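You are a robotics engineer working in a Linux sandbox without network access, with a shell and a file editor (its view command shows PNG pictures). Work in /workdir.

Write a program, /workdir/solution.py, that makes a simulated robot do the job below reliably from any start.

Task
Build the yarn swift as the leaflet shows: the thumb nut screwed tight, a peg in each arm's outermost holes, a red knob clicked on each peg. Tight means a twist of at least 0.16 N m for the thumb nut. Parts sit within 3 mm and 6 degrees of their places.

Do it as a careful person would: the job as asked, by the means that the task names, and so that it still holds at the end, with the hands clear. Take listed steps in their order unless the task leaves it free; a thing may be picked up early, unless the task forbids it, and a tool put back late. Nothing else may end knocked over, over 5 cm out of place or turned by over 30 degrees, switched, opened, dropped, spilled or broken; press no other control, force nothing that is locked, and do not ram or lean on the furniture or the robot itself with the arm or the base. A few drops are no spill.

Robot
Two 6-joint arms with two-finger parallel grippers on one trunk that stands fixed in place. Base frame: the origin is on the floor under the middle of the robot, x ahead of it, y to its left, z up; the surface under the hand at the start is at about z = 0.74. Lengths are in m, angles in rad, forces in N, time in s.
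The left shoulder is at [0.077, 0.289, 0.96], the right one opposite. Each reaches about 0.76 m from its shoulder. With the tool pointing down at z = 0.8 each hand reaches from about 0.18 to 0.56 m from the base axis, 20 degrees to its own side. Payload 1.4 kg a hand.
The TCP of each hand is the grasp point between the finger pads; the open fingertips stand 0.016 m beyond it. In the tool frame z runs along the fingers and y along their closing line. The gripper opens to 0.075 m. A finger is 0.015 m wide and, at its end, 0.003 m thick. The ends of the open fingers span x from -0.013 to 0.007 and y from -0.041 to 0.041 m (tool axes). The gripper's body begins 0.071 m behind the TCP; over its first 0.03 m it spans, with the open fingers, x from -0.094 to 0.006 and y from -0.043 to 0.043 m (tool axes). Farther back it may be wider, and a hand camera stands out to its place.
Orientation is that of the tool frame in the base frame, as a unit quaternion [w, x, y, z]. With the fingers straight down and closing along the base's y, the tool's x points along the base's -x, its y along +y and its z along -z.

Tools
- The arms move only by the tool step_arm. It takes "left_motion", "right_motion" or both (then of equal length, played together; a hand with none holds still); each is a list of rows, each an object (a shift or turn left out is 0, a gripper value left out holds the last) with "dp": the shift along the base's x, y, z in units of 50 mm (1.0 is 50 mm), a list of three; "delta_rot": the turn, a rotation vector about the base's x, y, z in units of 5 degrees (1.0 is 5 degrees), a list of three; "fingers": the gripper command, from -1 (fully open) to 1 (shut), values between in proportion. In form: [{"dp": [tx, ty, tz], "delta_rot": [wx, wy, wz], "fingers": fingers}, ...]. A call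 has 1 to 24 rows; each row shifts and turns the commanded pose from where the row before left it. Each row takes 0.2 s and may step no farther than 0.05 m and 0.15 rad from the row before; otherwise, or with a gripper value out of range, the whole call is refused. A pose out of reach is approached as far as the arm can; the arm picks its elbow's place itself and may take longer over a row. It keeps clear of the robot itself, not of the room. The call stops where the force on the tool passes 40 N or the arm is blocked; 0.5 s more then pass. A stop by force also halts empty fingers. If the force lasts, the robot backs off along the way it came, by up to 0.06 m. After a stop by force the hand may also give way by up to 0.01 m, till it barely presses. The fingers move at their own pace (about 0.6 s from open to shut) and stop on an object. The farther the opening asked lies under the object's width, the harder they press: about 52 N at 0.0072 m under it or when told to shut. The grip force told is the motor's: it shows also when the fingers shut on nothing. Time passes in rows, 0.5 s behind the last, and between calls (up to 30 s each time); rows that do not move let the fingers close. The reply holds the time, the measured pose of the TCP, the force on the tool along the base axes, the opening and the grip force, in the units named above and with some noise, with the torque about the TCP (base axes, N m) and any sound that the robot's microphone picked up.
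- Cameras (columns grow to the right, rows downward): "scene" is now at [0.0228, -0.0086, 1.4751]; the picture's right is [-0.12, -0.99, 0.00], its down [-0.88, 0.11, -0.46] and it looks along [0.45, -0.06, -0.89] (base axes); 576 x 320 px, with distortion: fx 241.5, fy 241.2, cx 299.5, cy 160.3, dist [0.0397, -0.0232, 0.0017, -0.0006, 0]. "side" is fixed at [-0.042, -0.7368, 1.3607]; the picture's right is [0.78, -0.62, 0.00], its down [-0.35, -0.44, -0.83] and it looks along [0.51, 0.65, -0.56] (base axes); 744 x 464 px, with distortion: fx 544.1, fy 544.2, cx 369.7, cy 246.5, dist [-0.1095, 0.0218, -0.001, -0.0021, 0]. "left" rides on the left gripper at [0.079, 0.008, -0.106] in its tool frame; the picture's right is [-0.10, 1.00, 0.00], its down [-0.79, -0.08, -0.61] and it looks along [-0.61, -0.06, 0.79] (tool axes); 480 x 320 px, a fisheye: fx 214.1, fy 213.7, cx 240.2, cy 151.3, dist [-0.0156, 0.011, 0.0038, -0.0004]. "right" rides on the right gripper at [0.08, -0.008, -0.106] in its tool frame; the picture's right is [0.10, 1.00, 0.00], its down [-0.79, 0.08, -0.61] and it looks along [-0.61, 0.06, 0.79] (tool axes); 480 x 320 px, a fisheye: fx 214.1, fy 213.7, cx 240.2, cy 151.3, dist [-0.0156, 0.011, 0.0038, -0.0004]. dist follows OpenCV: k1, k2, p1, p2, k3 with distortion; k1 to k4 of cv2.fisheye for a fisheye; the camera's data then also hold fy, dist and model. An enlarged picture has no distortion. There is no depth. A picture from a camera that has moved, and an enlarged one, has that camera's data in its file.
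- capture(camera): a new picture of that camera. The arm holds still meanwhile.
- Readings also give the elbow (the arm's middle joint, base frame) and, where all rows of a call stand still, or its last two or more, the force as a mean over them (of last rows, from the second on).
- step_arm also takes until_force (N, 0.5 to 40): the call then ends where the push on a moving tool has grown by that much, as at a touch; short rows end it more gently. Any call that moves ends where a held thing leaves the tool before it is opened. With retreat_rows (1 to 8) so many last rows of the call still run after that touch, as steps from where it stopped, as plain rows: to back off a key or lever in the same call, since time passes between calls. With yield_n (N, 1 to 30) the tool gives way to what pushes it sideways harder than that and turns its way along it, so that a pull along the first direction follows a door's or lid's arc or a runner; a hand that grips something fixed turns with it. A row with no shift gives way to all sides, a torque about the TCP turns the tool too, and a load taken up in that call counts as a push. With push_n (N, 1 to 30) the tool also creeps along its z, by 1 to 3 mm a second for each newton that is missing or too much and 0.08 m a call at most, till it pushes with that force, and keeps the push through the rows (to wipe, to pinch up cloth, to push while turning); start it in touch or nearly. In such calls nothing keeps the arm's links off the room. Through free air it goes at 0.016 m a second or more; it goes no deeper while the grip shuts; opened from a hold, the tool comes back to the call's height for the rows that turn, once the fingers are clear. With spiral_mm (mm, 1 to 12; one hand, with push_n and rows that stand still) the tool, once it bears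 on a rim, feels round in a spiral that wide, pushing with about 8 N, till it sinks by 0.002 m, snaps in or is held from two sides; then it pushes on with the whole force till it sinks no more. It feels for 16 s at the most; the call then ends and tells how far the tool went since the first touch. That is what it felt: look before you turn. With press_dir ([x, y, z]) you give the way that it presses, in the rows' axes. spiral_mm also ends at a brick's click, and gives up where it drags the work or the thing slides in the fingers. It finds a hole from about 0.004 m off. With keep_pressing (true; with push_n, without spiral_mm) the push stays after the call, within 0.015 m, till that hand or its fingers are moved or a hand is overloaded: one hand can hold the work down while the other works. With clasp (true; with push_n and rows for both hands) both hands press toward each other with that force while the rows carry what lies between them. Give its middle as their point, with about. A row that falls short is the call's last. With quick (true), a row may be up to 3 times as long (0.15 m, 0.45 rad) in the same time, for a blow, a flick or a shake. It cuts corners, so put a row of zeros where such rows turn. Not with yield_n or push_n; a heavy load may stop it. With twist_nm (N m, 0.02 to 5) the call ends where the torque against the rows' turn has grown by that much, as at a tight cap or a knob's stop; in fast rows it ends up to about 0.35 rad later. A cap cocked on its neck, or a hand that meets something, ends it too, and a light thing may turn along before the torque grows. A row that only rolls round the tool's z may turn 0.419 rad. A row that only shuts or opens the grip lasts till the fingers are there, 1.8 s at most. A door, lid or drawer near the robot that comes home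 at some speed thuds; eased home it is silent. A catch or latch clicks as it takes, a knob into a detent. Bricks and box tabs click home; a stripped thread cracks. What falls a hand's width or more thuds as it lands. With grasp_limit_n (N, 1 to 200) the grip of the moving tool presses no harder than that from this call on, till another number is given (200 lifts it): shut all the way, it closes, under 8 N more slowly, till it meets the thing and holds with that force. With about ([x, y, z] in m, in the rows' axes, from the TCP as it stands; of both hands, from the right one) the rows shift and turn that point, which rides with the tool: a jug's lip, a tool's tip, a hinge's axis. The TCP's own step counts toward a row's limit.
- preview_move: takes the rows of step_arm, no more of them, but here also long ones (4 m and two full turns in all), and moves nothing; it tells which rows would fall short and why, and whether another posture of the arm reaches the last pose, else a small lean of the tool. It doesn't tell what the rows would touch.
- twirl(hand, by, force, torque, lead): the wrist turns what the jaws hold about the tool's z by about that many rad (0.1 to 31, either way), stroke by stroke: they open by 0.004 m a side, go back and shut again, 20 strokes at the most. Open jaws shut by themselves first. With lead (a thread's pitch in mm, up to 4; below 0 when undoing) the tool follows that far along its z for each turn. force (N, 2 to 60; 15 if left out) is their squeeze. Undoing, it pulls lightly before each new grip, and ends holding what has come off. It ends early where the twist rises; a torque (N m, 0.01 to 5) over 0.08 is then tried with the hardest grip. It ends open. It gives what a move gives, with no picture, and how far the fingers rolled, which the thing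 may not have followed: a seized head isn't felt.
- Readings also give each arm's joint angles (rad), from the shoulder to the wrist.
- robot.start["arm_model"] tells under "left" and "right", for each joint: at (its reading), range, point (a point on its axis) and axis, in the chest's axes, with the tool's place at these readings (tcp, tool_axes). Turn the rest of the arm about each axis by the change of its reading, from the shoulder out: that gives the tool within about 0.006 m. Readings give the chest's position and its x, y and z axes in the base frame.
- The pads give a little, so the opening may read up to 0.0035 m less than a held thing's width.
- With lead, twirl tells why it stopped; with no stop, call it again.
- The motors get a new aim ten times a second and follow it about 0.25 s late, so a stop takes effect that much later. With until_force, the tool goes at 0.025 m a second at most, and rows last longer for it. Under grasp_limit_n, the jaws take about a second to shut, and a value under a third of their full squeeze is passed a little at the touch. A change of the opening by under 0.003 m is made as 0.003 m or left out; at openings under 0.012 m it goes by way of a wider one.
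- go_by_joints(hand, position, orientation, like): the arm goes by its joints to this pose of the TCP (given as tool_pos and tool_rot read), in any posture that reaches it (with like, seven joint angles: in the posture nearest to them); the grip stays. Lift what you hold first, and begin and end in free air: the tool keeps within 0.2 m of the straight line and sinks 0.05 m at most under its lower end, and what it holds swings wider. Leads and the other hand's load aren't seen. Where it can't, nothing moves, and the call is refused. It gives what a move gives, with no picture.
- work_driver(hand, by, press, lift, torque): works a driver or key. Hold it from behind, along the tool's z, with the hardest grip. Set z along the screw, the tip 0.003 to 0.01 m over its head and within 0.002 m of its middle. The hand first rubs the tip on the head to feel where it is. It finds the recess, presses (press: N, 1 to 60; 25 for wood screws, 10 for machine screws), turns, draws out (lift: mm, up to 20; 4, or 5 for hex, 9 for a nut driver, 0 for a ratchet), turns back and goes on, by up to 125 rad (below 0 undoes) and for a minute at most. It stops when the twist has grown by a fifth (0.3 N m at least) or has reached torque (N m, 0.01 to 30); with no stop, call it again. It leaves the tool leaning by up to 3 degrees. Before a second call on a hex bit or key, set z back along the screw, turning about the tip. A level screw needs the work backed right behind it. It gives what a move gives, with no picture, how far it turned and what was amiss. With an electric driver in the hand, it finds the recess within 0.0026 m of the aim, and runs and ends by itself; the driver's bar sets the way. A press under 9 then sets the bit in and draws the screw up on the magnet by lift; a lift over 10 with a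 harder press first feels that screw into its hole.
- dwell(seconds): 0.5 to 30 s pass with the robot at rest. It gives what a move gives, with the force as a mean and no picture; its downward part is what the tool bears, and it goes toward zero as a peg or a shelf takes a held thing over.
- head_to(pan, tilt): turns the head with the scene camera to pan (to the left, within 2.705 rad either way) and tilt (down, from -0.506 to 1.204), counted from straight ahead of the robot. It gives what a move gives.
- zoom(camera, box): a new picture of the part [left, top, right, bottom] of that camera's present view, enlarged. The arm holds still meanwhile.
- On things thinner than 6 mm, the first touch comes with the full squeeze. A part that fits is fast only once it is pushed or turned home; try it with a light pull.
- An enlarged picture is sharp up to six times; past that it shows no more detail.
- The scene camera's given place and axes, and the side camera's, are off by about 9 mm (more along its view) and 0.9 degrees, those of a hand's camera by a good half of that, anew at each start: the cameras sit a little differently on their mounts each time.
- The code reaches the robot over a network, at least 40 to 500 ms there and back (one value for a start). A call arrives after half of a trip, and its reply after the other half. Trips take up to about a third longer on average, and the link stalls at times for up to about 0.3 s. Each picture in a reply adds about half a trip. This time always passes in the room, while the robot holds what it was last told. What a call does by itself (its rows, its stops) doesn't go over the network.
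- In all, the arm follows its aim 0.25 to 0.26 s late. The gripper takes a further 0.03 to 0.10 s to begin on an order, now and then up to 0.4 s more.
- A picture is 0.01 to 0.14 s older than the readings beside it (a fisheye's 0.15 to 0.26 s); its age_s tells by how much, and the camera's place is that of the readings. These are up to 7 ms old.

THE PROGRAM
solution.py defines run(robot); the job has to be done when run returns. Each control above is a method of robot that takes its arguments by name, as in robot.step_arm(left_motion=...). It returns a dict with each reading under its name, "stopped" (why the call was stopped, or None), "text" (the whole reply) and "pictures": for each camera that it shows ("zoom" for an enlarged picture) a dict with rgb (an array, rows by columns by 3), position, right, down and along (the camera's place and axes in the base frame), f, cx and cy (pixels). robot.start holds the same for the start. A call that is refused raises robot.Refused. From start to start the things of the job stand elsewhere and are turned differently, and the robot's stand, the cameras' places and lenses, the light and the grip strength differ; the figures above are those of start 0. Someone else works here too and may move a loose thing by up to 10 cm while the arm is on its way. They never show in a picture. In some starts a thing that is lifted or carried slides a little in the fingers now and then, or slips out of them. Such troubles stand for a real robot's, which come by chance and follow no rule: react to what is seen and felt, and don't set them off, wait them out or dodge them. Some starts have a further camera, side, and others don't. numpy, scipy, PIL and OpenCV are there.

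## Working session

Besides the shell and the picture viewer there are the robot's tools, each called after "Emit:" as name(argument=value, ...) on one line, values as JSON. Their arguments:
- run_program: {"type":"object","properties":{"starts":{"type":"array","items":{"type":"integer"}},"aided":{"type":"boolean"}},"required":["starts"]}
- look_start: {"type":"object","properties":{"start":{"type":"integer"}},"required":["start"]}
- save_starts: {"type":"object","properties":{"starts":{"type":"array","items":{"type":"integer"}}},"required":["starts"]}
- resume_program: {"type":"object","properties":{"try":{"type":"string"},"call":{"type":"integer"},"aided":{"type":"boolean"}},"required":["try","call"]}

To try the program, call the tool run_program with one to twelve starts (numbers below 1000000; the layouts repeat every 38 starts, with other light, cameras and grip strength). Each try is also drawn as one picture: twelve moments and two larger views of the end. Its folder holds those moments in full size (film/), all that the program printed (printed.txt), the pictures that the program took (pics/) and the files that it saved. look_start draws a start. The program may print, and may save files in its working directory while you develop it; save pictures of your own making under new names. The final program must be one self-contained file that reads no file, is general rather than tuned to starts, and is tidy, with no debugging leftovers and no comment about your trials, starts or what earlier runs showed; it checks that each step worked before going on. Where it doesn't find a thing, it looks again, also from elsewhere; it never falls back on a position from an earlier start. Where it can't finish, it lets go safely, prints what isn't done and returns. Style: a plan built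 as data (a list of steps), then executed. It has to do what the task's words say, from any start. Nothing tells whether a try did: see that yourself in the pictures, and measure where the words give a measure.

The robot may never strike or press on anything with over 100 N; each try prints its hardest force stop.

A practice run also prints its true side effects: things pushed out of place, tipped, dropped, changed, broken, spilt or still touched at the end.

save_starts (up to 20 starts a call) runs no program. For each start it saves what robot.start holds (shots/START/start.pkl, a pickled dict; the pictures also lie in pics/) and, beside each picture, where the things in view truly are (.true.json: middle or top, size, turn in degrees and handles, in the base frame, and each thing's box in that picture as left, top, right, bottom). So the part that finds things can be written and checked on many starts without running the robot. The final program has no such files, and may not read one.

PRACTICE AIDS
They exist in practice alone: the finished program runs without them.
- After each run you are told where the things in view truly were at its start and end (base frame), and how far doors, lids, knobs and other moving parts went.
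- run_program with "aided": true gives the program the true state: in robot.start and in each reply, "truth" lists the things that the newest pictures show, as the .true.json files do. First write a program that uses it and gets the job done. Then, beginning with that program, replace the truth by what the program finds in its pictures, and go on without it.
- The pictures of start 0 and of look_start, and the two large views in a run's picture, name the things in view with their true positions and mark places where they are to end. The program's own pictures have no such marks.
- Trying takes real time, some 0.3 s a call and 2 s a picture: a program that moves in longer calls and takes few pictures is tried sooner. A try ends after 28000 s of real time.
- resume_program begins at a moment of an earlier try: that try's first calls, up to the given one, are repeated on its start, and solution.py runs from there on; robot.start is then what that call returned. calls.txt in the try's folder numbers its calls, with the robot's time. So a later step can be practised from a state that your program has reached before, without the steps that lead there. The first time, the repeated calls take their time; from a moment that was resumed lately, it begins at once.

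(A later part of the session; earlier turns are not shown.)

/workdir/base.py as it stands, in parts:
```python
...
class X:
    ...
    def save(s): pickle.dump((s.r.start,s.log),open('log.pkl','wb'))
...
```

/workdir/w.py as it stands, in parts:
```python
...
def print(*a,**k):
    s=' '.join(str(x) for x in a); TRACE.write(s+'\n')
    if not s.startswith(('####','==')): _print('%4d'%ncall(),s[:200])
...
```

Emit:
run_program(starts=[89,90,91,92,93,94,95,96,97,98,99,100])

```text
start 89: the program ran to its end; ended at 1169 s after 754 calls; force stops 0; side effects: none; picture: runs/050_start89/film.png
truly, at the start (base frame, m): cross foot middle [0.555, 0.345, 0.758], turned -88.0 degrees; swift spacer middle [0.375, 0.365, 0.766], turned -17.0 degrees; thrust washer middle [0.475, 0.26, 0.76], turned -90.0 degrees; swift arm middle [0.625, 0.285, 0.758], turned -90.0 degrees; swift arm middle [0.625, -0.145, 0.758], turned -90.0 degrees; swift peg middle [0.54, -0.162, 0.796], turned -90.0 degrees; swift peg middle [0.54, -0.207, 0.796], turned -90.0 degrees; swift peg middle [0.54, -0.252, 0.796], turned -90.0 degrees; swift peg middle [0.54, -0.297, 0.796], turned -90.0 degrees; thumb nut middle [0.466, 0.334, 0.758], turned 37.0 degrees; peg knob middle [0.323, -0.01, 0.754], turned 78.0 degrees; peg knob middle [0.561, -0.055, 0.759], turned 87.0 degrees; peg knob middle [0.4, -0.32, 0.759], turned -7.0 degrees; peg knob middle [0.338, -0.053, 0.759], turned -24.0 degrees; swift foot middle [0.485, 0.07, 0.794], turned -45.0 degrees; swift project board middle [0.495, 0.07, 0.753], turned -90.0 degrees
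truly, at the end (base frame, m): cross foot middle [0.464, 0.07, 0.758], turned 3.0 degrees; swift spacer middle [0.465, 0.07, 0.784], turned -119.0 degrees; thrust washer middle [0.465, 0.07, 0.804], turned -163.0 degrees; swift arm middle [0.465, 0.07, 0.816], turned -90.0 degrees; swift arm middle [0.465, 0.07, 0.816], turned -179.0 degrees; swift peg middle [0.624, 0.073, 0.855], turned 131.0 degrees; swift peg middle [0.465, 0.23, 0.854], turned -137.0 degrees; swift peg middle [0.464, -0.091, 0.854], turned -75.0 degrees; swift peg middle [0.304, 0.066, 0.853], turned -30.0 degrees; thumb nut middle [0.465, 0.07, 0.836], turned -56.0 degrees; peg knob middle [0.464, -0.091, 0.901], turned -85.0 degrees; peg knob middle [0.304, 0.066, 0.9], turned 91.0 degrees; peg knob middle [0.465, 0.23, 0.901], turned -159.0 degrees; peg knob middle [0.624, 0.073, 0.902], turned 166.0 degrees; red jumper middle [0.533, -0.599, 0.767], its own corners (two of the hem, then the upper outer ends) [[0.542, -0.506, 0.745], [0.586, -0.711, 0.742], [0.523, -0.62, 0.741], [0.511, -0.607, 0.741]], the middle of its top edge [0.605, -0.623, 0.742], 15% lying open; swift foot middle [0.465, 0.07, 0.794], turned -88.0 degrees
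 207 lap the other arm over it: the right hand does not get round the upper arm
 754 The yarn swift is built.
 754 total calls 754 real 2449s cpu 131 {'head_to': 1, 'step_arm': 1923, 'capture': 136, 'zoom': 173}

start 90: the program ran to its end; ended at 1158 s after 696 calls; force stops 0; side effects: none; picture: runs/050_start90/film.png
truly, at the start (base frame, m): cross foot middle [0.505, 0.195, 0.758], turned -88.0 degrees; swift spacer middle [0.272, 0.162, 0.762], turned -103.0 degrees; thrust washer middle [0.425, 0.11, 0.76], turned -90.0 degrees; swift arm middle [0.575, 0.135, 0.758], turned -90.0 degrees; swift arm middle [0.575, -0.295, 0.758], turned -90.0 degrees; swift peg middle [0.49, -0.312, 0.796], turned -90.0 degrees; swift peg middle [0.49, -0.357, 0.796], turned -90.0 degrees; swift peg middle [0.49, -0.402, 0.796], turned -90.0 degrees; swift peg middle [0.49, -0.447, 0.796], turned -90.0 degrees; thumb nut middle [0.408, 0.217, 0.758], turned -139.0 degrees; peg knob middle [0.446, -0.348, 0.759], turned -169.0 degrees; peg knob middle [0.313, -0.353, 0.759], turned -160.0 degrees; peg knob middle [0.33, -0.229, 0.759], turned 89.0 degrees; peg knob middle [0.276, -0.407, 0.755], turned -119.0 degrees; swift foot middle [0.435, -0.08, 0.794], turned -45.0 degrees; swift project board middle [0.445, -0.08, 0.753], turned -90.0 degrees
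truly, at the end (base frame, m): cross foot middle [0.388, -0.075, 0.758], turned -176.0 degrees; swift spacer middle [0.388, -0.075, 0.784], turned 142.0 degrees; thrust washer middle [0.388, -0.075, 0.804], turned -128.0 degrees; swift arm middle [0.387, -0.076, 0.816], turned -88.0 degrees; swift arm middle [0.387, -0.076, 0.816], turned 4.0 degrees; swift peg middle [0.393, -0.236, 0.854], turned -87.0 degrees; swift peg middle [0.227, -0.086, 0.853], turned -24.0 degrees; swift peg middle [0.547, -0.066, 0.855], turned -57.0 degrees; swift peg middle [0.381, 0.084, 0.854], turned -28.0 degrees; thumb nut middle [0.388, -0.075, 0.836], turned 152.0 degrees; peg knob middle [0.227, -0.086, 0.9], turned -112.0 degrees; peg knob middle [0.393, -0.236, 0.901], turned -145.0 degrees; peg knob middle [0.381, 0.084, 0.901], turned -56.0 degrees; peg knob middle [0.547, -0.066, 0.902], turned -119.0 degrees; swift foot middle [0.388, -0.075, 0.794], turned 93.0 degrees; swift project board middle [0.445, -0.08, 0.753], turned -90.0 degrees
 696 The yarn swift is built.
 696 total calls 696 real 2339s cpu 112 {'head_to': 1, 'step_arm': 1793, 'capture': 140, 'zoom': 205}

start 91: the program ran to its end; ended at 1106 s after 658 calls; force stops 0; side effects: none; picture: runs/050_start91/film.png
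truly, at the start (base frame, m): cross foot middle [0.455, 0.295, 0.758], turned -88.0 degrees; swift spacer middle [0.236, 0.201, 0.766], turned 20.0 degrees; thrust washer middle [0.375, 0.21, 0.76], turned -90.0 degrees; swift arm middle [0.525, 0.235, 0.758], turned -90.0 degrees; swift arm middle [0.525, -0.195, 0.758], turned -90.0 degrees; swift peg middle [0.44, -0.213, 0.796], turned -90.0 degrees; swift peg middle [0.44, -0.258, 0.796], turned -90.0 degrees; swift peg middle [0.44, -0.303, 0.796], turned -90.0 degrees; swift peg middle [0.44, -0.348, 0.796], turned -90.0 degrees; thumb nut middle [0.254, 0.266, 0.758], turned 10.0 degrees; peg knob middle [0.479, -0.308, 0.759], turned -159.0 degrees; peg knob middle [0.442, -0.151, 0.759], turned 90.0 degrees; peg knob middle [0.243, 0.061, 0.759], turned 115.0 degrees; peg knob middle [0.327, -0.133, 0.759], turned -34.0 degrees; swift foot middle [0.385, 0.02, 0.794], turned -45.0 degrees; swift project board middle [0.395, 0.02, 0.753], turned -90.0 degrees
truly, at the end (base frame, m): cross foot middle [0.385, 0.024, 0.758], turned -136.0 degrees; swift spacer middle [0.386, 0.024, 0.784], turned -39.0 degrees; thrust washer middle [0.386, 0.023, 0.804], turned -85.0 degrees; swift arm middle [0.385, 0.024, 0.816], turned 132.0 degrees; swift arm middle [0.385, 0.024, 0.816], turned 41.0 degrees; swift peg middle [0.277, 0.143, 0.854], turned 99.0 degrees; swift peg middle [0.264, -0.08, 0.855], turned 71.0 degrees; swift peg middle [0.506, 0.129, 0.853], turned 146.0 degrees; swift peg middle [0.493, -0.094, 0.854], turned 177.0 degrees; thumb nut middle [0.385, 0.024, 0.836], turned -102.0 degrees; peg knob middle [0.493, -0.094, 0.901], turned -29.0 degrees; peg knob middle [0.506, 0.129, 0.9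], turned 40.0 degrees; peg knob middle [0.264, -0.08, 0.902], turned -105.0 degrees; peg knob middle [0.277, 0.143, 0.901], turned 4.0 degrees; red jumper middle [0.433, -0.649, 0.767], its own corners (two of the hem, then the upper outer ends) [[0.442, -0.556, 0.745], [0.485, -0.761, 0.742], [0.422, -0.67, 0.741], [0.41, -0.657, 0.741]], the middle of its top edge [0.505, -0.674, 0.742], 15% lying open
 658 The yarn swift is built.
 658 total calls 658 real 2230s cpu 112 {'head_to': 1, 'step_arm': 1717, 'capture': 144, 'zoom': 170}

start 92: the program ran to its end; ended at 1425 s after 876 calls; force stops 0; side effects: none; picture: runs/050_start92/film.png
truly, at the start (base frame, m): cross foot middle [0.555, 0.195, 0.758], turned -88.0 degrees; swift spacer middle [0.36, 0.094, 0.766], turned 129.0 degrees; thrust washer middle [0.475, 0.11, 0.76], turned -90.0 degrees; swift arm middle [0.625, 0.135, 0.758], turned -90.0 degrees; swift arm middle [0.625, -0.295, 0.758], turned -90.0 degrees; swift peg middle [0.54, -0.313, 0.796], turned -90.0 degrees; swift peg middle [0.54, -0.358, 0.796], turned -90.0 degrees; swift peg middle [0.54, -0.403, 0.796], turned -90.0 degrees; swift peg middle [0.54, -0.448, 0.796], turned -90.0 degrees; thumb nut middle [0.351, 0.021, 0.758], turned 1.0 degrees; peg knob middle [0.352, -0.074, 0.759], turned 43.0 degrees; peg knob middle [0.495, -0.379, 0.759], turned -131.0 degrees; peg knob middle [0.365, -0.47, 0.759], turned 28.0 degrees; peg knob middle [0.545, -0.5, 0.755], turned -18.0 degrees; swift foot middle [0.485, -0.08, 0.794], turned -45.0 degrees; swift project board middle [0.495, -0.08, 0.753], turned -90.0 degrees
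truly, at the end (base frame, m): cross foot middle [0.455, -0.11, 0.758], turned -61.0 degrees; swift spacer middle [0.455, -0.109, 0.784], turned 106.0 degrees; thrust washer middle [0.455, -0.11, 0.804], turned -81.0 degrees; swift arm middle [0.455, -0.109, 0.816], turned 26.0 degrees; swift arm middle [0.455, -0.109, 0.816], turned 115.0 degrees; swift peg middle [0.522, -0.255, 0.855], turned -75.0 degrees; swift peg middle [0.388, 0.036, 0.853], turned -29.0 degrees; swift peg middle [0.311, -0.18, 0.854], turned -49.0 degrees; swift peg middle [0.599, -0.039, 0.854], turned -53.0 degrees; thumb nut middle [0.455, -0.11, 0.836], turned 10.0 degrees; peg knob middle [0.311, -0.18, 0.901], turned 52.0 degrees; peg knob middle [0.388, 0.037, 0.9], turned -72.0 degrees; peg knob middle [0.522, -0.255, 0.902], turned 65.0 degrees; peg knob middle [0.599, -0.039, 0.901], turned -72.0 degrees; swift foot middle [0.455, -0.11, 0.794], turned 27.0 degrees; swift project board middle [0.495, -0.08, 0.753], turned -90.0 degrees
truly, parts that move: second right window handle turns from 0 (shut) to 90 (open) degrees: 0 at the start, 0 to 0 on the way, 0 at the end
  40 lap the cross foot over the foot: the cross foot has left the fingers
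 162 put the arm with its notch up on the bolt: the left hand does not get round the lower arm
 180 put the arm with its notch up on the bolt: the left hand did not arrive
 183 find the parts: the left hand did not arrive
 245 the upper arm did not go in; once more
 587 the peg did not go in; once more
 876 The yarn swift is built.
 876 total calls 876 real 2686s cpu 122 {'head_to': 1, 'step_arm': 2085, 'capture': 163, 'zoom': 237}

start 93: the program ran to its end; ended at 1097 s after 700 calls; force stops 0; side effects: none; picture: runs/050_start93/film.png
truly, at the start (base frame, m): cross foot middle [0.555, 0.295, 0.758], turned -88.0 degrees; swift spacer middle [0.323, 0.107, 0.763], turned -40.0 degrees; thrust washer middle [0.475, 0.21, 0.76], turned -90.0 degrees; swift arm middle [0.625, 0.235, 0.758], turned -90.0 degrees; swift arm middle [0.625, -0.195, 0.758], turned -90.0 degrees; swift peg middle [0.54, -0.213, 0.796], turned -90.0 degrees; swift peg middle [0.54, -0.258, 0.796], turned -90.0 degrees; swift peg middle [0.54, -0.303, 0.796], turned -90.0 degrees; swift peg middle [0.54, -0.348, 0.796], turned -90.0 degrees; thumb nut middle [0.362, 0.291, 0.758], turned 37.0 degrees; peg knob middle [0.411, -0.229, 0.759], turned 25.0 degrees; peg knob middle [0.343, -0.35, 0.759], turned 63.0 degrees; peg knob middle [0.324, -0.246, 0.755], turned -141.0 degrees; peg knob middle [0.544, -0.11, 0.759], turned 124.0 degrees; swift foot middle [0.485, 0.02, 0.794], turned -45.0 degrees; swift project board middle [0.495, 0.02, 0.753], turned -90.0 degrees
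truly, at the end (base frame, m): cross foot middle [0.452, 0.052, 0.758], turned 43.0 degrees; swift spacer middle [0.453, 0.052, 0.784], turned -41.0 degrees; thrust washer middle [0.453, 0.052, 0.804], turned -131.0 degrees; swift arm middle [0.453, 0.052, 0.816], turned -47.0 degrees; swift arm middle [0.453, 0.052, 0.816], turned 41.0 degrees; swift peg middle [0.344, 0.17, 0.854], turned 101.0 degrees; swift peg middle [0.562, -0.065, 0.854], turned 147.0 degrees; swift peg middle [0.573, 0.158, 0.853], turned 134.0 degrees; swift peg middle [0.333, -0.053, 0.855], turned 71.0 degrees; thumb nut middle [0.452, 0.052, 0.836], turned 3.0 degrees; peg knob middle [0.562, -0.065, 0.901], turned 143.0 degrees; peg knob middle [0.574, 0.159, 0.9], turned -61.0 degrees; peg knob middle [0.344, 0.17, 0.901], turned 99.0 degrees; peg knob middle [0.333, -0.053, 0.902], turned -153.0 degrees
 101 the spacer did not go in; once more
 152 put the arm with its notch up on the bolt: the lower arm has left the fingers
 700 The yarn swift is built.
 700 total calls 700 real 2308s cpu 131 {'head_to': 1, 'step_arm': 1765, 'capture': 148, 'zoom': 178}

start 94: the program ran to its end; ended at 1158 s after 694 calls; force stops 0; side effects: none; picture: runs/050_start94/film.png
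truly, at the start (base frame, m): cross foot middle [0.455, 0.245, 0.758], turned -88.0 degrees; swift spacer middle [0.368, 0.313, 0.766], turned -105.0 degrees; thrust washer middle [0.375, 0.16, 0.76], turned -90.0 degrees; swift arm middle [0.525, 0.185, 0.758], turned -90.0 degrees; swift arm middle [0.525, -0.245, 0.758], turned -90.0 degrees; swift peg middle [0.44, -0.262, 0.796], turned -90.0 degrees; swift peg middle [0.44, -0.307, 0.796], turned -90.0 degrees; swift peg middle [0.44, -0.352, 0.796], turned -90.0 degrees; swift peg middle [0.44, -0.397, 0.796], turned -90.0 degrees; thumb nut middle [0.314, 0.239, 0.758], turned -153.0 degrees; peg knob middle [0.445, -0.157, 0.759], turned 5.0 degrees; peg knob middle [0.343, -0.292, 0.759], turned -25.0 degrees; peg knob middle [0.307, -0.168, 0.759], turned -158.0 degrees; peg knob middle [0.367, -0.195, 0.759], turned -79.0 degrees; swift foot middle [0.385, -0.03, 0.794], turned -45.0 degrees; swift project board middle [0.395, -0.03, 0.753], turned -90.0 degrees
truly, at the end (base frame, m): cross foot middle [0.382, -0.026, 0.758], turned -135.0 degrees; swift spacer middle [0.382, -0.026, 0.784], turned -153.0 degrees; thrust washer middle [0.383, -0.026, 0.804], turned -63.0 degrees; swift arm middle [0.383, -0.026, 0.816], turned 137.0 degrees; swift arm middle [0.383, -0.026, 0.816], turned 46.0 degrees; swift peg middle [0.272, -0.14, 0.855], turned 88.0 degrees; swift peg middle [0.495, 0.09, 0.853], turned 132.0 degrees; swift peg middle [0.265, 0.083, 0.854], turned 123.0 degrees; swift peg middle [0.5, -0.134, 0.854], turned 162.0 degrees; thumb nut middle [0.382, -0.026, 0.836], turned 118.0 degrees; peg knob middle [0.265, 0.083, 0.901], turned 17.0 degrees; peg knob middle [0.5, -0.134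, 0.901], turned -149.0 degrees; peg knob middle [0.272, -0.14, 0.902], turned 94.0 degrees; peg knob middle [0.495, 0.09, 0.9], turned 145.0 degrees; red jumper middle [0.433, -0.699, 0.767], its own corners (two of the hem, then the upper outer ends) [[0.442, -0.606, 0.745], [0.486, -0.811, 0.742], [0.423, -0.72, 0.741], [0.411, -0.707, 0.741]], the middle of its top edge [0.505, -0.723, 0.742], 15% lying open
 475 the peg did not go in; once more
 694 The yarn swift is built.
 694 total calls 694 real 2392s cpu 110 {'head_to': 1, 'step_arm': 1850, 'capture': 143, 'zoom': 212}

start 95: the program ran to its end; ended at 1355 s after 805 calls; force stops 0; side effects: none; picture: runs/050_start95/film.png
truly, at the start (base frame, m): cross foot middle [0.405, 0.195, 0.758], turned -88.0 degrees; swift spacer middle [0.204, 0.217, 0.766], turned -108.0 degrees; thrust washer middle [0.325, 0.11, 0.76], turned -90.0 degrees; swift arm middle [0.497, 0.155, 0.758], turned -91.0 degrees; swift arm middle [0.475, -0.295, 0.758], turned -90.0 degrees; swift peg middle [0.39, -0.313, 0.796], turned -90.0 degrees; swift peg middle [0.39, -0.358, 0.796], turned -90.0 degrees; swift peg middle [0.39, -0.403, 0.796], turned -90.0 degrees; swift peg middle [0.39, -0.448, 0.796], turned -90.0 degrees; thumb nut middle [0.198, 0.036, 0.758], turned -103.0 degrees; peg knob middle [0.427, -0.468, 0.759], turned 136.0 degrees; peg knob middle [0.232, -0.262, 0.759], turned 58.0 degrees; peg knob middle [0.293, -0.329, 0.759], turned -37.0 degrees; peg knob middle [0.174, -0.404, 0.754], turned -58.0 degrees; swift foot middle [0.335, -0.08, 0.794], turned -45.0 degrees; swift project board middle [0.345, -0.08, 0.753], turned -90.0 degrees
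truly, at the end (base frame, m): cross foot middle [0.365, -0.051, 0.758], turned -106.0 degrees; swift spacer middle [0.365, -0.051, 0.784], turned 115.0 degrees; thrust washer middle [0.365, -0.051, 0.804], turned -110.0 degrees; swift arm middle [0.365, -0.051, 0.816], turned 163.0 degrees; swift arm middle [0.365, -0.051, 0.816], turned 73.0 degrees; swift peg middle [0.517, -0.099, 0.854], turned 62.0 degrees; swift peg middle [0.319, -0.205, 0.853], turned 91.0 degrees; swift peg middle [0.212, -0.003, 0.854], turned 128.0 degrees; swift peg middle [0.41, 0.102, 0.855], turned 129.0 degrees; thumb nut middle [0.365, -0.051, 0.836], turned -155.0 degrees; peg knob middle [0.41, 0.102, 0.902], turned 21.0 degrees; peg knob middle [0.212, -0.003, 0.901], turned 0.0 degrees; peg knob middle [0.517, -0.099, 0.901], turned -175.0 degrees; peg knob middle [0.318, -0.205, 0.9], turned -116.0 degrees; swift project board middle [0.345, -0.08, 0.753], turned -90.0 degrees; swift foot middle [0.365, -0.051, 0.794], turned -16.0 degrees
 530 the knob did not go in; once more
 534 click knob 1 onto a peg: the cameras disagree about the knob
 563 the knob did not go in; once more
 579 the knob did not go in; once more
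 591 the knob did not go in; once more
 605 the knob did not go in; once more
 606 click knob 1 onto a peg: the knob does not go in
 805 The yarn swift is built.
 805 total calls 805 real 2710s cpu 151 {'head_to': 1, 'step_arm': 2076, 'capture': 153, 'zoom': 248}

start 96: the program ran to its end; ended at 1092 s after 688 calls; force stops 0; side effects: none; picture: runs/050_start96/film.png
truly, at the start (base frame, m): cross foot middle [0.505, 0.245, 0.758], turned -88.0 degrees; swift spacer middle [0.398, 0.3, 0.766], turned 102.0 degrees; thrust washer middle [0.425, 0.16, 0.76], turned -90.0 degrees; swift arm middle [0.575, 0.185, 0.758], turned -90.0 degrees; swift arm middle [0.575, -0.245, 0.758], turned -90.0 degrees; swift peg middle [0.49, -0.263, 0.796], turned -90.0 degrees; swift peg middle [0.49, -0.308, 0.796], turned -90.0 degrees; swift peg middle [0.49, -0.353, 0.796], turned -90.0 degrees; swift peg middle [0.49, -0.398, 0.796], turned -90.0 degrees; thumb nut middle [0.275, 0.2, 0.753], turned 64.0 degrees; peg knob middle [0.322, -0.407, 0.759], turned 102.0 degrees; peg knob middle [0.273, -0.259, 0.754], turned -97.0 degrees; peg knob middle [0.522, -0.192, 0.759], turned 115.0 degrees; peg knob middle [0.367, -0.399, 0.759], turned -147.0 degrees; swift foot middle [0.435, -0.03, 0.794], turned -45.0 degrees; swift project board middle [0.445, -0.03, 0.753], turned -90.0 degrees
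truly, at the end (base frame, m): cross foot middle [0.393, -0.031, 0.758], turned -121.0 degrees; swift spacer middle [0.394, -0.031, 0.784], turned 62.0 degrees; thrust washer middle [0.394, -0.031, 0.804], turned -118.0 degrees; swift arm middle [0.393, -0.031, 0.816], turned 148.0 degrees; swift arm middle [0.393, -0.031, 0.816], turned 57.0 degrees; swift peg middle [0.48, 0.103, 0.855], turned 114.0 degrees; swift peg middle [0.53, -0.115, 0.854], turned 150.0 degrees; swift peg middle [0.306, -0.166, 0.853], turned 132.0 degrees; swift peg middle [0.257, 0.052, 0.854], turned 118.0 degrees; thumb nut middle [0.393, -0.031, 0.836], turned -102.0 degrees; peg knob middle [0.306, -0.166, 0.9], turned -93.0 degrees; peg knob middle [0.257, 0.052, 0.901], turned -126.0 degrees; peg knob middle [0.53, -0.115, 0.901], turned -19.0 degrees; peg knob middle [0.48, 0.103, 0.902], turned 70.0 degrees
 688 The yarn swift is built.
 688 total calls 688 real 2224s cpu 120 {'head_to': 1, 'step_arm': 1682, 'capture': 146, 'zoom': 189}

start 97: the program ran to its end; ended at 1244 s after 694 calls; force stops 0; side effects: none; picture: runs/050_start97/film.png
truly, at the start (base frame, m): cross foot middle [0.505, 0.345, 0.758], turned -88.0 degrees; swift spacer middle [0.391, 0.416, 0.766], turned 103.0 degrees; thrust washer middle [0.425, 0.26, 0.76], turned -90.0 degrees; swift arm middle [0.575, 0.285, 0.758], turned -90.0 degrees; swift arm middle [0.575, -0.145, 0.758], turned -90.0 degrees; swift peg middle [0.49, -0.162, 0.796], turned -90.0 degrees; swift peg middle [0.49, -0.207, 0.796], turned -90.0 degrees; swift peg middle [0.49, -0.252, 0.796], turned -90.0 degrees; swift peg middle [0.49, -0.297, 0.796], turned -90.0 degrees; thumb nut middle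 [0.302, 0.096, 0.758], turned 80.0 degrees; peg knob middle [0.283, -0.359, 0.75], turned 45.0 degrees; peg knob middle [0.41, -0.321, 0.759], turned 73.0 degrees; peg knob middle [0.273, -0.068, 0.754], turned -1.0 degrees; peg knob middle [0.337, -0.359, 0.75], turned 5.0 degrees; swift foot middle [0.435, 0.07, 0.794], turned -45.0 degrees; red jumper middle [0.483, -0.599, 0.767], its own corners (two of the hem, then the upper outer ends) [[0.492, -0.506, 0.745], [0.536, -0.711, 0.742], [0.473, -0.62, 0.741], [0.461, -0.607, 0.741]], the middle of its top edge [0.555, -0.623, 0.742], 15% lying open
truly, at the end (base frame, m): cross foot middle [0.41, 0.098, 0.758], turned 34.0 degrees; swift spacer middle [0.411, 0.098, 0.784], turned 44.0 degrees; thrust washer middle [0.411, 0.097, 0.804], turned -91.0 degrees; swift arm middle [0.41, 0.097, 0.816], turned 123.0 degrees; swift arm middle [0.41, 0.097, 0.816], turned 35.0 degrees; swift peg middle [0.322, 0.231, 0.854], turned 114.0 degrees; swift peg middle [0.498, -0.036, 0.854], turned 140.0 degrees; swift peg middle [0.279, 0.006, 0.853], turned -134.0 degrees; swift peg middle [0.541, 0.188, 0.855], turned 136.0 degrees; thumb nut middle [0.41, 0.098, 0.836], turned 80.0 degrees; peg knob middle [0.498, -0.036, 0.901], turned -151.0 degrees; peg knob middle [0.322, 0.231, 0.901], turned 32.0 degrees; peg knob middle [0.278, 0.005, 0.9], turned 24.0 degrees; peg knob middle [0.541, 0.188, 0.902], turned -63.0 degrees; red jumper middle [0.483, -0.599, 0.767], its own corners (two of the hem, then the upper outer ends) [[0.492, -0.506, 0.745], [0.536, -0.711, 0.742], [0.473, -0.62, 0.741], [0.461, -0.607, 0.741]], the middle of its top edge [0.555, -0.623, 0.742], 15% lying open; swift foot middle [0.41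, 0.098, 0.794], turned -57.0 degrees
 653 the knob did not go in; once more
 694 The yarn swift is built.
 694 total calls 694 real 2503s cpu 109 {'head_to': 1, 'step_arm': 1975, 'capture': 153, 'zoom': 214}

start 98: the program ran to its end; ended at 1237 s after 656 calls; force stops 0; side effects: none; picture: runs/050_start98/film.png
truly, at the start (base frame, m): cross foot middle [0.455, 0.195, 0.758], turned -88.0 degrees; swift spacer middle [0.299, 0.083, 0.766], turned 113.0 degrees; thrust washer middle [0.375, 0.11, 0.76], turned -90.0 degrees; swift arm middle [0.525, 0.135, 0.758], turned -90.0 degrees; swift arm middle [0.525, -0.295, 0.758], turned -90.0 degrees; swift peg middle [0.44, -0.313, 0.796], turned -90.0 degrees; swift peg middle [0.44, -0.358, 0.796], turned -90.0 degrees; swift peg middle [0.44, -0.403, 0.796], turned -90.0 degrees; swift peg middle [0.44, -0.448, 0.796], turned -90.0 degrees; thumb nut middle [0.237, 0.209, 0.758], turned -118.0 degrees; peg knob middle [0.255, -0.276, 0.759], turned 80.0 degrees; peg knob middle [0.571, -0.434, 0.75], turned 97.0 degrees; peg knob middle [0.401, -0.283, 0.759], turned 13.0 degrees; peg knob middle [0.421, -0.243, 0.759], turned 88.0 degrees; swift foot middle [0.385, -0.08, 0.794], turned -45.0 degrees; swift project board middle [0.395, -0.08, 0.753], turned -90.0 degrees
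truly, at the end (base frame, m): cross foot middle [0.366, -0.084, 0.758], turned 51.0 degrees; swift spacer middle [0.367, -0.084, 0.784], turned 74.0 degrees; thrust washer middle [0.367, -0.084, 0.804], turned -106.0 degrees; swift arm middle [0.367, -0.084, 0.816], turned 143.0 degrees; swift arm middle [0.367, -0.083, 0.816], turned -128.0 degrees; swift peg middle [0.466, 0.043, 0.853], turned 22.0 degrees; swift peg middle [0.268, -0.209, 0.855], turned 161.0 degrees; swift peg middle [0.239, 0.012, 0.854], turned 112.0 degrees; swift peg middle [0.496, -0.179, 0.854], turned -174.0 degrees; thumb nut middle [0.367, -0.084, 0.836], turned 169.0 degrees; peg knob middle [0.466, 0.043, 0.9], turned -20.0 degrees; peg knob middle [0.239, 0.012, 0.901], turned -177.0 degrees; peg knob middle [0.269, -0.209, 0.902], turned 167.0 degrees; peg knob middle [0.496, -0.179, 0.901], turned -137.0 degrees; swift foot middle [0.367, -0.084, 0.794], turned -40.0 degrees; swift project board middle [0.395, -0.08, 0.753], turned -90.0 degrees
 656 The yarn swift is built.
 656 total calls 656 real 2380s cpu 100 {'head_to': 1, 'step_arm': 1836, 'capture': 154, 'zoom': 211}

start 99: the program ran to its end; ended at 1197 s after 738 calls; force stops 0; side effects: none; picture: runs/050_start99/film.png
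truly, at the start (base frame, m): cross foot middle [0.505, 0.195, 0.758], turned -88.0 degrees; swift spacer middle [0.348, 0.085, 0.766], turned -178.0 degrees; thrust washer middle [0.425, 0.11, 0.76], turned -90.0 degrees; swift arm middle [0.579, 0.116, 0.758], turned 93.0 degrees; swift arm middle [0.575, -0.295, 0.758], turned -90.0 degrees; swift peg middle [0.49, -0.313, 0.796], turned -90.0 degrees; swift peg middle [0.49, -0.358, 0.796], turned -90.0 degrees; swift peg middle [0.49, -0.403, 0.796], turned -90.0 degrees; swift peg middle [0.49, -0.448, 0.796], turned -90.0 degrees; thumb nut middle [0.331, 0.193, 0.758], turned -32.0 degrees; peg knob middle [0.507, -0.209, 0.759], turned 43.0 degrees; peg knob middle [0.405, -0.25, 0.759], turned -73.0 degrees; peg knob middle [0.34, -0.218, 0.759], turned 117.0 degrees; peg knob middle [0.271, -0.11, 0.75], turned -26.0 degrees; swift foot middle [0.435, -0.08, 0.794], turned -45.0 degrees; swift project board middle [0.445, -0.08, 0.753], turned -90.0 degrees
truly, at the end (base frame, m): cross foot middle [0.418, -0.081, 0.758], turned -59.0 degrees; swift spacer middle [0.418, -0.081, 0.784], turned 153.0 degrees; thrust washer middle [0.418, -0.081, 0.804], turned -72.0 degrees; swift arm middle [0.418, -0.081, 0.816], turned -152.0 degrees; swift arm middle [0.418, -0.081, 0.816], turned 117.0 degrees; swift peg middle [0.558, -0.005, 0.854], turned 15.0 degrees; swift peg middle [0.277, -0.157, 0.854], turned 46.0 degrees; swift peg middle [0.49, -0.223, 0.855], turned 41.0 degrees; swift peg middle [0.345, 0.062, 0.853], turned 40.0 degrees; thumb nut middle [0.418, -0.081, 0.836], turned -54.0 degrees; peg knob middle [0.558, -0.005, 0.901], turned 33.0 degrees; peg knob middle [0.277, -0.157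, 0.901], turned 45.0 degrees; peg knob middle [0.345, 0.063, 0.9], turned 140.0 degrees; peg knob middle [0.49, -0.223, 0.902], turned 166.0 degrees; swift foot middle [0.418, -0.081, 0.794], turned 29.0 degrees; swift project board middle [0.445, -0.08, 0.753], turned -90.0 degrees
  58 lap the cross foot over the foot: the cross foot has left the fingers
 168 put the arm with its notch up on the bolt: the two arms were taken for each other
 738 The yarn swift is built.
 738 total calls 738 real 2320s cpu 149 {'head_to': 1, 'step_arm': 1713, 'capture': 161, 'zoom': 213}

start 100: the program ran to its end; ended at 1004 s after 645 calls; force stops 0; side effects: none; picture: runs/050_start100/film.png
truly, at the start (base frame, m): cross foot middle [0.455, 0.245, 0.758], turned -88.0 degrees; swift spacer middle [0.251, 0.01, 0.766], turned -2.0 degrees; thrust washer middle [0.375, 0.16, 0.76], turned -90.0 degrees; swift arm middle [0.545, 0.252, 0.758], turned 93.0 degrees; swift arm middle [0.525, -0.245, 0.758], turned -90.0 degrees; swift peg middle [0.44, -0.263, 0.796], turned -90.0 degrees; swift peg middle [0.44, -0.308, 0.796], turned -90.0 degrees; swift peg middle [0.44, -0.353, 0.796], turned -90.0 degrees; swift peg middle [0.44, -0.398, 0.796], turned -90.0 degrees; thumb nut middle [0.249, 0.184, 0.758], turned 150.0 degrees; peg knob middle [0.343, -0.367, 0.759], turned 105.0 degrees; peg knob middle [0.248, -0.215, 0.759], turned 144.0 degrees; peg knob middle [0.317, -0.248, 0.759], turned 5.0 degrees; peg knob middle [0.222, -0.35, 0.75], turned -136.0 degrees; swift foot middle [0.385, -0.03, 0.794], turned -45.0 degrees; swift project board middle [0.395, -0.03, 0.753], turned -90.0 degrees
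truly, at the end (base frame, m): cross foot middle [0.382, -0.027, 0.758], turned -136.0 degrees; swift spacer middle [0.382, -0.027, 0.784], turned -36.0 degrees; thrust washer middle [0.383, -0.027, 0.804], turned -124.0 degrees; swift arm middle [0.382, -0.027, 0.816], turned -45.0 degrees; swift arm middle [0.382, -0.027, 0.816], turned 45.0 degrees; swift peg middle [0.495, 0.086, 0.855], turned 135.0 degrees; swift peg middle [0.269, -0.14, 0.853], turned 89.0 degrees; swift peg middle [0.496, -0.14, 0.854], turned 166.0 degrees; swift peg middle [0.269, 0.087, 0.854], turned 136.0 degrees; thumb nut middle [0.382, -0.027, 0.836], turned 105.0 degrees; peg knob middle [0.495, 0.086, 0.902], turned -21.0 degrees; peg knob middle [0.269, 0.087, 0.901], turned 76.0 degrees; peg knob middle [0.496, -0.14, 0.901], turned 143.0 degrees; peg knob middle [0.268, -0.14, 0.9], turned -96.0 degrees; red jumper middle [0.433, -0.699, 0.767], its own corners (two of the hem, then the upper outer ends) [[0.442, -0.606, 0.745], [0.485, -0.811, 0.742], [0.422, -0.72, 0.741], [0.41, -0.707, 0.741]], the middle of its top edge [0.505, -0.724, 0.742], 15% lying open; swift foot middle [0.382, -0.027, 0.794], turned -47.0 degrees
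 645 The yarn swift is built.
 645 total calls 645 real 2085s cpu 98 {'head_to': 1, 'step_arm': 1624, 'capture': 121, 'zoom': 178}
```

```bash
cd /workdir && cat v.sh; W=210 ./v.sh 050_start95 505 612 | cut -c1-210
```

```text
#!/bin/bash
# v.sh RUN FROM TO [grep] : log lines for calls FROM..TO, free-body details shortened
d=$(ls -d /workdir/runs/$1*|head -1); f=$d/trace.txt; [ -f $f ] || f=$d/printed.txt
awk -v a=$2 -v b=$3 '{ if ($1 ~ /^[0-9]+$/) n=$1; if (n>=a && n<=b) print }' $f | sed -e 's/short of goal //' -e 's/lower arm/LA/g' -e 's/upper arm/UA/g' -e 's/cross foot/CF/g' | grep -E "${4:-.}" | cut -c1-${W:-220}
 507  trim 3 x [3.5 -1.5 -0.9 0 -0.7 0.7] -> [1.8 -1.4 -1.4 -0.2 -0.2 -0.2] left 0.9
 508  grip 0.000 ->0.0228
 509  look [-6.6 4.0 6.2 -0.4 1.4 -0.5] board 0.89 | knob [-0.1 1.2 0 0 0 0] 0.79/19 
 509  forget knob@[420, -467, 749]
 510  -> take True
 510 insert right peg@[205, -9, 810] 
 511  travel right [201, -17, 946] off [0.1 2.6 -0.6 0.4 0.1 0.3]
 511  watcher right 
 512   travel left [350, 240, 1030] off [-4.7 0.2 2.8 -0.3 0.1 0.1]
 513   look [-0.3 0 -0.6 -0.1 0.1 0] board 0.96
 513  line_up right peg@[205, -9, 810]  0.007 left 0
 515   look [5.4 -4.0 -8.9 -0.1 -2.3 0.8] board 0.98 | knob [-0.9 0.1 0.7 0.1 0.2 0] 0.73/63  | foot [-0.1 1.4 0 0 0 -0.8] 0.93/82  | LA [-0.2 1.2 0 0.1 -0.6 0.4] 0.99/265  | UA [1.2 0.2 0 -0.5 0.1 0.1] 0.99/17
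 516   cross [0 0 0 0 0 0] 0.23/30  base 0.68/81  IGNORED
 520   trim 4 x [-6.2 8.9 -8.6 1.6 1.3 -0.1] -> [0.3 -0.1 -0.3 0 -1.3 0.5] left 0.5
 521   look [0.1 0.2 0.5 0 -0.1 0.1] board 1.00 | knob [0 -0.1 -0.1 0 0 0] 0.53/45  | foot [0 -0.7 0 0 0 0] 0.88/43  | LA [0.1 -0.7 0 0.1 -0.1 0] 1.00/133  | UA [-0.7 -0.1 0.1 -0.2 -0.1 -0.2] 1.00/35  | peg [0.
 522   cross [0 0 0 0 0 0] 0.17/29  base 0.66/79  IGNORED
 523   trim 1 x [-0.1 -0.9 -0.9 0 -1.1 0.4] -> [0.6 0.2 -0.4 0.3 -1.3 -0.3] left 1.1
 524  soft  [0.5 0 0.5 0.1 0 0] F [-1.0 -1.9 0.4] tz 0.03 open 0.0228
 524  press_knob right  
 525   soft  [-1.0 -0.4 -5.0 -0.6 0.1 -0.1] F [2.5 3.7 2.4] tz 0.07 open 0.0228
 526   press [1.6 -0.4 -7.8] went [3.3 -2.1 -3.6 -0.4 -0.4 0.1] F [-1.3 -0.7 9.4]
 527   press [2 -1 -12] went [1.2 0.5 -2.0 0 -0.3 0.2] F [-2 0 14]
 528   press [3 -1 -15] went [1.5 0.4 -1.7 0 -0.3 0.4] F [-3 1 16]
 529   press [4 -1 -18] went [5.9 -0.6 -6.0 -0.4 -1.4 0.6] F [-3 0 17]
 530   soft  [0 5.0 7.1 1.4 -0.1 0.3] F [0.9 -1.3 -2.7] tz 0.01 open 0.0228
 530   -> press_knob False
the knob did not go in; once more
 531  soft  [1.7 0.8 -0.4 0.2 -0.2 -0.6] F [-0.6 0.6 -3.4] tz -0.06 open 0.0228
 531  line_up right peg@[205, -9, 808]  0.007 left -0.002
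 533   look [-0.7 -0.1 -0.5 -0.1 0 0.2] board 1.00 | knob [1.4 0.2 1.0 0.1 -0.7 0.1] 0.74/66  | foot [0.6 0.2 0 0 0 0] 0.86/86  | LA [0.6 0.3 0 -0.1 0.2 -3.9] 1.00/254  | UA [0.3 -0.6 0 0 0.2 -3.5] 0.94/142  | 
click knob 1 onto a peg: the cameras disagree about the knob
 534 recover
 535  soft  [0 -0.3 0.2 0.1 0.1 0] F [1.0 1.8 0.5] tz 0.01 open 0.0228
 536  soft  [1.1 2.6 -2.7 -0.1 0 0] F [-0.5 -0.8 -3.2] tz 0.00 open 0.0228
== checkpoint real 1871s call 536
 537 travel left [260, 370, 1010] off [1.1 -0.2 0.4 -0.3 -0.4 -0.3]
 538 travel right [360, -300, 1000] off [0.8 0.3 1.0 -0.4 -0.9 -0.4]
#### done: find the parts 5 calls
== checkpoint real 1886s call 541
 541 turn_arms 0.050 0.140
 541 insert right peg@[208, 0, 809] 
 542  travel right [209, -9, 943] off [-1.3 0.1 -1.2 -0.6 0 0]
 542  watcher right 
 543   travel left [350, 240, 1030] off [-3.8 -0.7 3.6 -0.3 -0.2 -0.1]
 544   look [-0.3 -0.2 0 0 -0.1 0.1] board 0.96
 544  line_up right peg@[208, 0, 809]  0.007 left 0
 546   look [-0.1 -2.2 -0.3 0 -0.3 -0.4] board 0.91 | knob [0.1 0.1 -0.1 0.1 0.1 0] 0.83/65  | foot [-0.3 0.1 0 0 0 -0.8] 0.92/50  | LA [-0.3 0.1 0.1 -0.3 -0.3 -0.2] 0.93/228  | UA [0 0.1 0.2 -0.1 0.3 -0.5] 0.8
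 547   cross [0 0 0 0 0 0] 0.03/31  base 0.71/77  IGNORED
 550   trim 3 x [-1 4 -16 0 -0 0] -> [0.5 -0.4 0 1.6 -0.6 -1.0] left 0.9
 551   look [0.2 0.1 0.4 0 0 -0.1] board 0.78 | knob [-0.1 0 0.1 0 0.1 0] 0.67/46  | foot [0 -0.2 0 0 0 0.8] 1.00/10  | LA [0 -0.2 0 0.8 0 0] 0.99/117  | UA [-0.2 0.1 0 -0.1 -0.9 0] 0.00/0  | peg [0.1 -0.3 0.3 
 552   cross [0 0 0 0 0 0] 0.00/28  base 0.74/72  IGNORED
 553   trim 1 x [0.6 -1.6 -0.2 2.3 -0.4 -0.9] -> [0.6 0 -0.3 2.5 -0.5 2.8] left 1.1
 554   look [-1.3 0.2 0.6 0.1 0.2 0.5] board 0.81 | knob [0 0 0 0 0 0] 0.68/47  | foot [0.5 -0.7 0 0 0 0.3] 1.00/9  | LA [0.6 -0.7 0 0.1 0.3 0.1] 0.98/117  | UA [-0.7 -0.6 0 0.3 -0.1 0.1] 0.00/0  | peg [0.8 -0.
 555   cross [0 0 0 0 0 0] 0.06/31  base 0.78/68  IGNORED
 556   trim 1 x [2.8 -1.7 0 2.6 -0.4 2.3] -> [0.4 0.1 0.2 2.6 -0.5 3.6] left 1.0
 557   look [0.1 -0.1 0.2 0 0 -0.1] board 0.82 | knob [0 0 0 0 0 0] 0.68/47  | foot [0 0 0 0 0 0.1] 1.00/10  | LA [0.1 0 0 -0.2 0 0] 1.00/118  | UA [0 -0.1 0 0 0.2 0] 0.00/0  | peg [0.1 -0.1 -0.3 -0.1 -0.3 0] 0
 558   cross [0 0 0 0 0 0] 0.06/34  base 0.79/68  IGNORED
 558   trim 0 x [0.1 0.4 -0.3 2.4 -0.6 3.6] -> [0.1 0.4 -0.3 2.4 -0.6 3.6] left 1.0
 559  soft  [0.5 0 -2.1 -0.4 0 -0.1] F [0 -1.3 0.8] tz 0.02 open 0.0228
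 559  press_knob right  
 560   soft  [-0.5 2.5 -0.5 0.3 0.3 -0.1] F [2.3 5.1 1.2] tz -0.01 open 0.0228
 561   press [1.6 -0.5 -7.8] went [2 -8 -14 -2 -0 -0] F [-1.2 0 2.8]
 562   press [2 -1 -12] went [1.6 -1.3 -9.0 -0.3 0.1 0] F [-1.7 1.6 8.8]
 563   soft  [-0.8 -0.5 -2.4 -0.2 0.3 0] F [1.1 3.8 2.5] tz -0.03 open 0.0228
 563   -> press_knob False
the knob did not go in; once more
 564  soft  [0.6 3.8 0.7 0.8 -0.4 -0.3] F [-1.0 0.8 -3.3] tz -0.03 open 0.0228
 564  line_up right peg@[208, 0, 809]  0.007 left -0.002
 566   look [0.1 0 -0.6 -0.1 -0.1 -0.1] board 0.89 | knob [0 0 0 0 0 0] 0.73/67  | foot [0.2 0 0 0 0 -1.0] 0.78/45  | LA [0.6 -0.1 0 -0.6 0 -2.0] 0.96/228  | UA [-0.1 -0.7 -0.1 0.1 0.8 -2.2] 0.86/74  | peg [-0.
 567   cross [0 0 0 0 0 0] 0.06/36  base 0.77/81  IGNORED
 568   trim 1 x [3 12 -7 1 -1 -2] -> [-0.4 0.2 -0.9 -0.3 0 -2.4] left 0.6
 569   look [1.1 0.2 0.4 0.1 -0.2 -0.3] board 0.81 | knob [0.1 0.1 0 0 0 0] 0.66/47  | foot [-0.5 0.7 0 0 0 0.4] 1.00/7  | LA [-0.6 0.8 0 0.6 -0.2 0] 1.00/117  | UA [0.8 0.7 0 -0.3 -0.7 0] 0.00/0  | peg [-0.9 0
 570   cross [0 0 0 0 0 0] 0.00/26  base 0.78/74  IGNORED
 572   trim 2 x [-2.0 0.5 -1.8 0 0.1 -2.2] -> [-0.5 0.2 -0.3 0.1 -0.1 -0.6] left 0.8
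 573   look [-0.2 0.2 0.4 0.1 0 0.1] board 0.83 | knob [-0.1 0 0 0 0.1 0] 0.70/44  | foot [0.1 -0.1 0 0 0 0.4] 1.00/7  | LA [0.1 -0.1 0 0.1 0.2 0.1] 1.00/118  | UA [-0.1 -0.1 0 0.2 -0.1 0.1] 0.00/0  | peg [0.2 
 574   cross [0 0 0 0 0 0] 0.00/27  base 0.74/73  IGNORED
 574   trim 0 x [-0.1 -0.3 -0.1 0.2 0 -0.6] -> [-0.1 -0.3 -0.1 0.2 0 -0.6] left 0.5
 575  soft  [-0.2 0.4 0 -0.1 0 0] F [-0.6 -0.9 1.2] tz -0.05 open 0.0228
 575  press_knob right  
 576   soft  [0.1 1.1 0 0.2 0 0.2] F [3.5 4.2 0.7] tz 0.09 open 0.0228
 577   press [1.6 -0.5 -7.8] went [3 -8 -12 -2 -0 0] F [-1.4 1.0 4.2]
 578   press [2 -1 -12] went [3 -7 -22 -2 0 -0] F [-0.8 1.1 2.3]
 579   soft  [0.2 -0.5 -0.4 -0.1 -0.1 -0.2] F [-0.2 1.4 0.4] tz -0.02 open 0.0228
 579   -> press_knob False
the knob did not go in; once more
 580  soft  [1.9 4.1 0.5 0.9 -0.2 -0.4] F [0 -1.5 -2.7] tz -0.03 open 0.0228
 580  line_up right peg@[210, 5, 809]  0.007 left 0.002
 582   look [-1.0 0 -0.6 0 0.2 0.2] board 0.91 | knob [0 -0.1 0 0 0 0] 0.79/66  | foot [0.1 -0.6 0 0 0 -0.6] 0.84/45  | LA [-0.4 -0.7 0 -0.8 0.3 -0.9] 0.98/231  | UA [-0.7 0.4 0 0.3 1.0 -1.0] 0.87/71  | peg [-1
 583   cross [0 0 0 0 0 0] 0.00/26  base 0.75/81  IGNORED
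 584   trim 1 x [3.5 7.4 -2.1 1.0 -0.9 -1.5] -> [0.5 0.2 2.0 -0.2 -0.3 -1.9] left 1.0
 585   look [0.3 0 0.3 0 0 -0.1] board 0.81 | knob [0.1 0.1 0 0 -0.1 0] 0.68/47  | foot [-0.6 0 0 0 0 -0.2] 0.50/6  | LA [-0.4 0.1 0 0.5 -0.3 -0.1] 0.99/117  | UA [0.1 0.4 0 -0.3 -0.6 -0.1] 0.00/0  | peg [-0.4 
 586   cross [0 0 0 0 0 0] 0.06/31  base 0.77/73  IGNORED
 586   trim 0 x [0.1 0.3 1.0 0 -0.3 -1.9] -> [0.1 0.3 1.0 0 -0.3 -1.9] left 0.5
 587  soft  [0.6 0.1 -0.5 -0.1 0 -0.1] F [0.3 -0.5 2.3] tz 0.00 open 0.0228
 587  press_knob right  
 588   soft  [0 2.5 1.7 0.5 0.3 0] F [1.4 -1.0 2.4] tz 0.05 open 0.0228
 589   press [1.6 -0.5 -7.8] went [3 -6 -11 -2 -0 -0] F [-0.3 0.9 4.2]
 590   press [2 -1 -12] went [2 -7 -21 -2 1 -0] F [0.3 0.6 1.1]
 591   soft  [0.4 0 -0.5 0 0 0] F [0.1 1.4 0.4] tz -0.04 open 0.0228
 591   -> press_knob False
the knob did not go in; once more
 592  soft  [0.6 5.2 1.6 1.0 -0.1 0] F [-0.7 0.2 -2.7] tz -0.04 open 0.0228
 592  line_up right peg@[210, 8, 810]  0.007 left -0.004
 594   look [-0.3 0.2 -0.9 0 0 0.1] board 0.92 | knob [0 -0.1 0 0 0 0] 0.80/65  | foot [0.8 -0.1 0 0 0 0.1] 0.96/45  | LA [0.8 0 0 -0.4 0.2 -0.6] 0.97/237  | UA [0 -0.9 0.1 0.2 0.6 -0.7] 0.88/73  | peg [0.3 1.8
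 595   cross [0 0 0 0 0 0] 0.06/32  base 0.81/77  IGNORED
 598   trim 3 x [2 10 -6 2 -0 -1] -> [0.1 0.5 0 0.5 0.2 1.3] left 0.8
 599   look [0.4 -0.1 0.1 0 0 0] board 0.84 | knob [0.1 0 0 0 0 0] 0.66/44  | foot [-0.3 0.3 0 0 0 0.4] 1.00/8  | LA [-0.3 0.3 -0.1 0.7 -0.2 0] 1.00/126  | UA [0.3 0.4 -0.1 -0.2 -0.8 0] 0.00/0  | peg [-0.5 0.3 
 600   cross [0 0 0 0 0 0] 0.06/32  base 0.86/65  IGNORED
 600   trim 0 x [-0.4 0.6 -0.5 0.9 0.1 1.3] -> [-0.4 0.6 -0.5 0.9 0.1 1.3] left 1.0
 601  soft  [0.1 0.3 0.2 0 -0.1 0] F [-0.9 -1.4 1.6] tz -0.02 open 0.0228
 601  press_knob right  
 602   soft  [0.1 2.0 1.3 0.6 0 0.2] F [2.2 5.4 1.0] tz 0.09 open 0.0228
 603   press [1.6 -0.6 -7.8] went [3 -6 -12 -2 -0 -0] F [-0.8 0.3 2.6]
 604   press [2 -1 -12] went [4 -6 -21 -2 0 0] F [-0.7 0.9 1.8]
 605   soft  [0.3 0.1 -0.5 0 0 0] F [-0.7 0 -0.5] tz 0.00 open 0.0228
 605   -> press_knob False
the knob did not go in; once more
 606  soft  [1.0 3.2 0.9 0.7 -0.1 -0.1] F [0.4 1.1 -2.5] tz -0.07 open 0.0228
click knob 1 onto a peg: the knob does not go in
 606 recover
 607  soft  [0.1 -0.1 0.5 0.1 -0.1 -0.2] F [0.2 1.9 1.0] tz 0.00 open 0.0228
 608  soft  [2.2 3.5 1.2 0.6 -0.2 0] F [0.2 -0.9 -2.8] tz 0.01 open 0.0228
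== checkpoint real 2124s call 608
 609 travel left [260, 370, 1010] off [1.3 0.2 0.9 -0.1 -0.5 -0.3]
 610 travel right [360, -300, 1000] off [2.9 0.6 -1.2 0.6 -0.8 0.1]
#### done: find the parts 5 calls
== checkpoint real 2142s call 613
```

```bash
cd /workdir && ls runs/050_start95/ | grep -E "o05(0[0-9]|1[0-9]|2[0-9]|3[0-9]|4[0-9])" | tr '\n' ' '; cat t62.py; cat > m.py <<'E'
import sys
from PIL import Image
ims=[Image.open(f) for f in sys.argv[1:]]
cols=2
W=max(i.width for i in ims); H=max(i.height for i in ims)
if W>900: cols=1
out=Image.new('RGB',(W*cols,H*((len(ims)+cols-1)//cols)))
for k,i in enumerate(ims): out.paste(i,((k%cols)*W,(k//cols)*H))
out.save('tmp/m.png'); print(out.size)
E
cd runs/050_start95 && python3 -c "
from PIL import Image
for n in (509,515,516,522,533,547): 
    try: print(n,Image.open('o%04d.jpg'%n).size)
    except Exception as e: print(e)"
```

```text
o0503.jpg o0509.jpg o0513.jpg o0515.jpg o0516.jpg o0521.jpg o0522.jpg o0533.jpg o0541.jpg o0544.jpg o0546.jpg o0547.jpg from rp import *
import re,os
# replay cross looks of a kind over runs
kind=sys.argv[1]
def job(a):
    run,n=a
    b,(arm,other,base)=state(run,n,'cross%04d.pkl'); part=arm.load; T=part.T.copy()
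    got=[]
    f=Sight.fit
    def spy(s,bodies,free=(),*a,**k):
        r=f(s,bodies,free,*a,**k); got.append(free[0]); return r
    Sight.fit=spy
    b.cross_look(arm,other,base); Sight.fit=f
    tw=got[-1]; d=untwist(inv(T)@part.T); d=np.r_[T[:3,:3]@d[:3]*1e3,T[:3,:3]@d[3:]/DEG]
    return (run,n,tw.support,tw.seen,base.support,base.seen,d,not np.allclose(T,part.T))
jobs=[]
for run in sys.argv[2:]:
  for d in sorted(glob.glob('runs/%s*'%run)):
    if not glob.glob(d+'/log.pkl'): continue
    k=None
    for l in open(d+'/trace.txt'):
        w=l.split()
        if len(w)<2 or not w[0].isdigit(): continue
        if w[1]=='take': k=re.search(r'(?:left|right) ([a-z ]+)@',l).group(1)
        if w[1]=='cross' and k==kind and os.path.exists(d+'/cross%04d.pkl'%int(w[0])):
            m=re.search(r'\] ([\d.]+)/(\d+)',l)
            jobs.append(((d.split('/')[1],int(w[0])),(float(m.group(1)),int(m.group(2)),'IGNORED' not in l)))
import multiprocessing as mp
with mp.Pool(2) as p: res=p.map(job,[j for j,_ in jobs],8)
pickle.dump(res,open('tmp/t62_%s.pkl'%kind,'wb'))
print(len(res),'accepted old',sum(o[2] for _,o in jobs),'new',sum(r[7] for r in res))
print('support pct',np.percentile([r[2] for r in res],[5,25,50]),'seen',np.percentile([r[3] for r in res],[5,25,50]),'base',np.percentile([r[4] for r in res],[5,25,50]))
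D=np.array([r[6] for r in res if r[7]]); print('mean',D.mean(0),'sd',D.std(0))
for r,(_,o) in zip(res,jobs):
    if not r[7] or np.linalg.norm(r[6][:3])>4 or np.abs(r[6][3:]).max()>3.5: print(r[0][-7:],r[1],'old %.2f/%d'%o[:2],'new %.2f/%d base %.2f/%d'%r[2:6],r[6].round(1),'' if r[7] else 'IGN')
509 (480, 320)
515 (960, 480)
516 (480, 480)
522 (480, 480)
533 (960, 480)
547 (480, 480)
```

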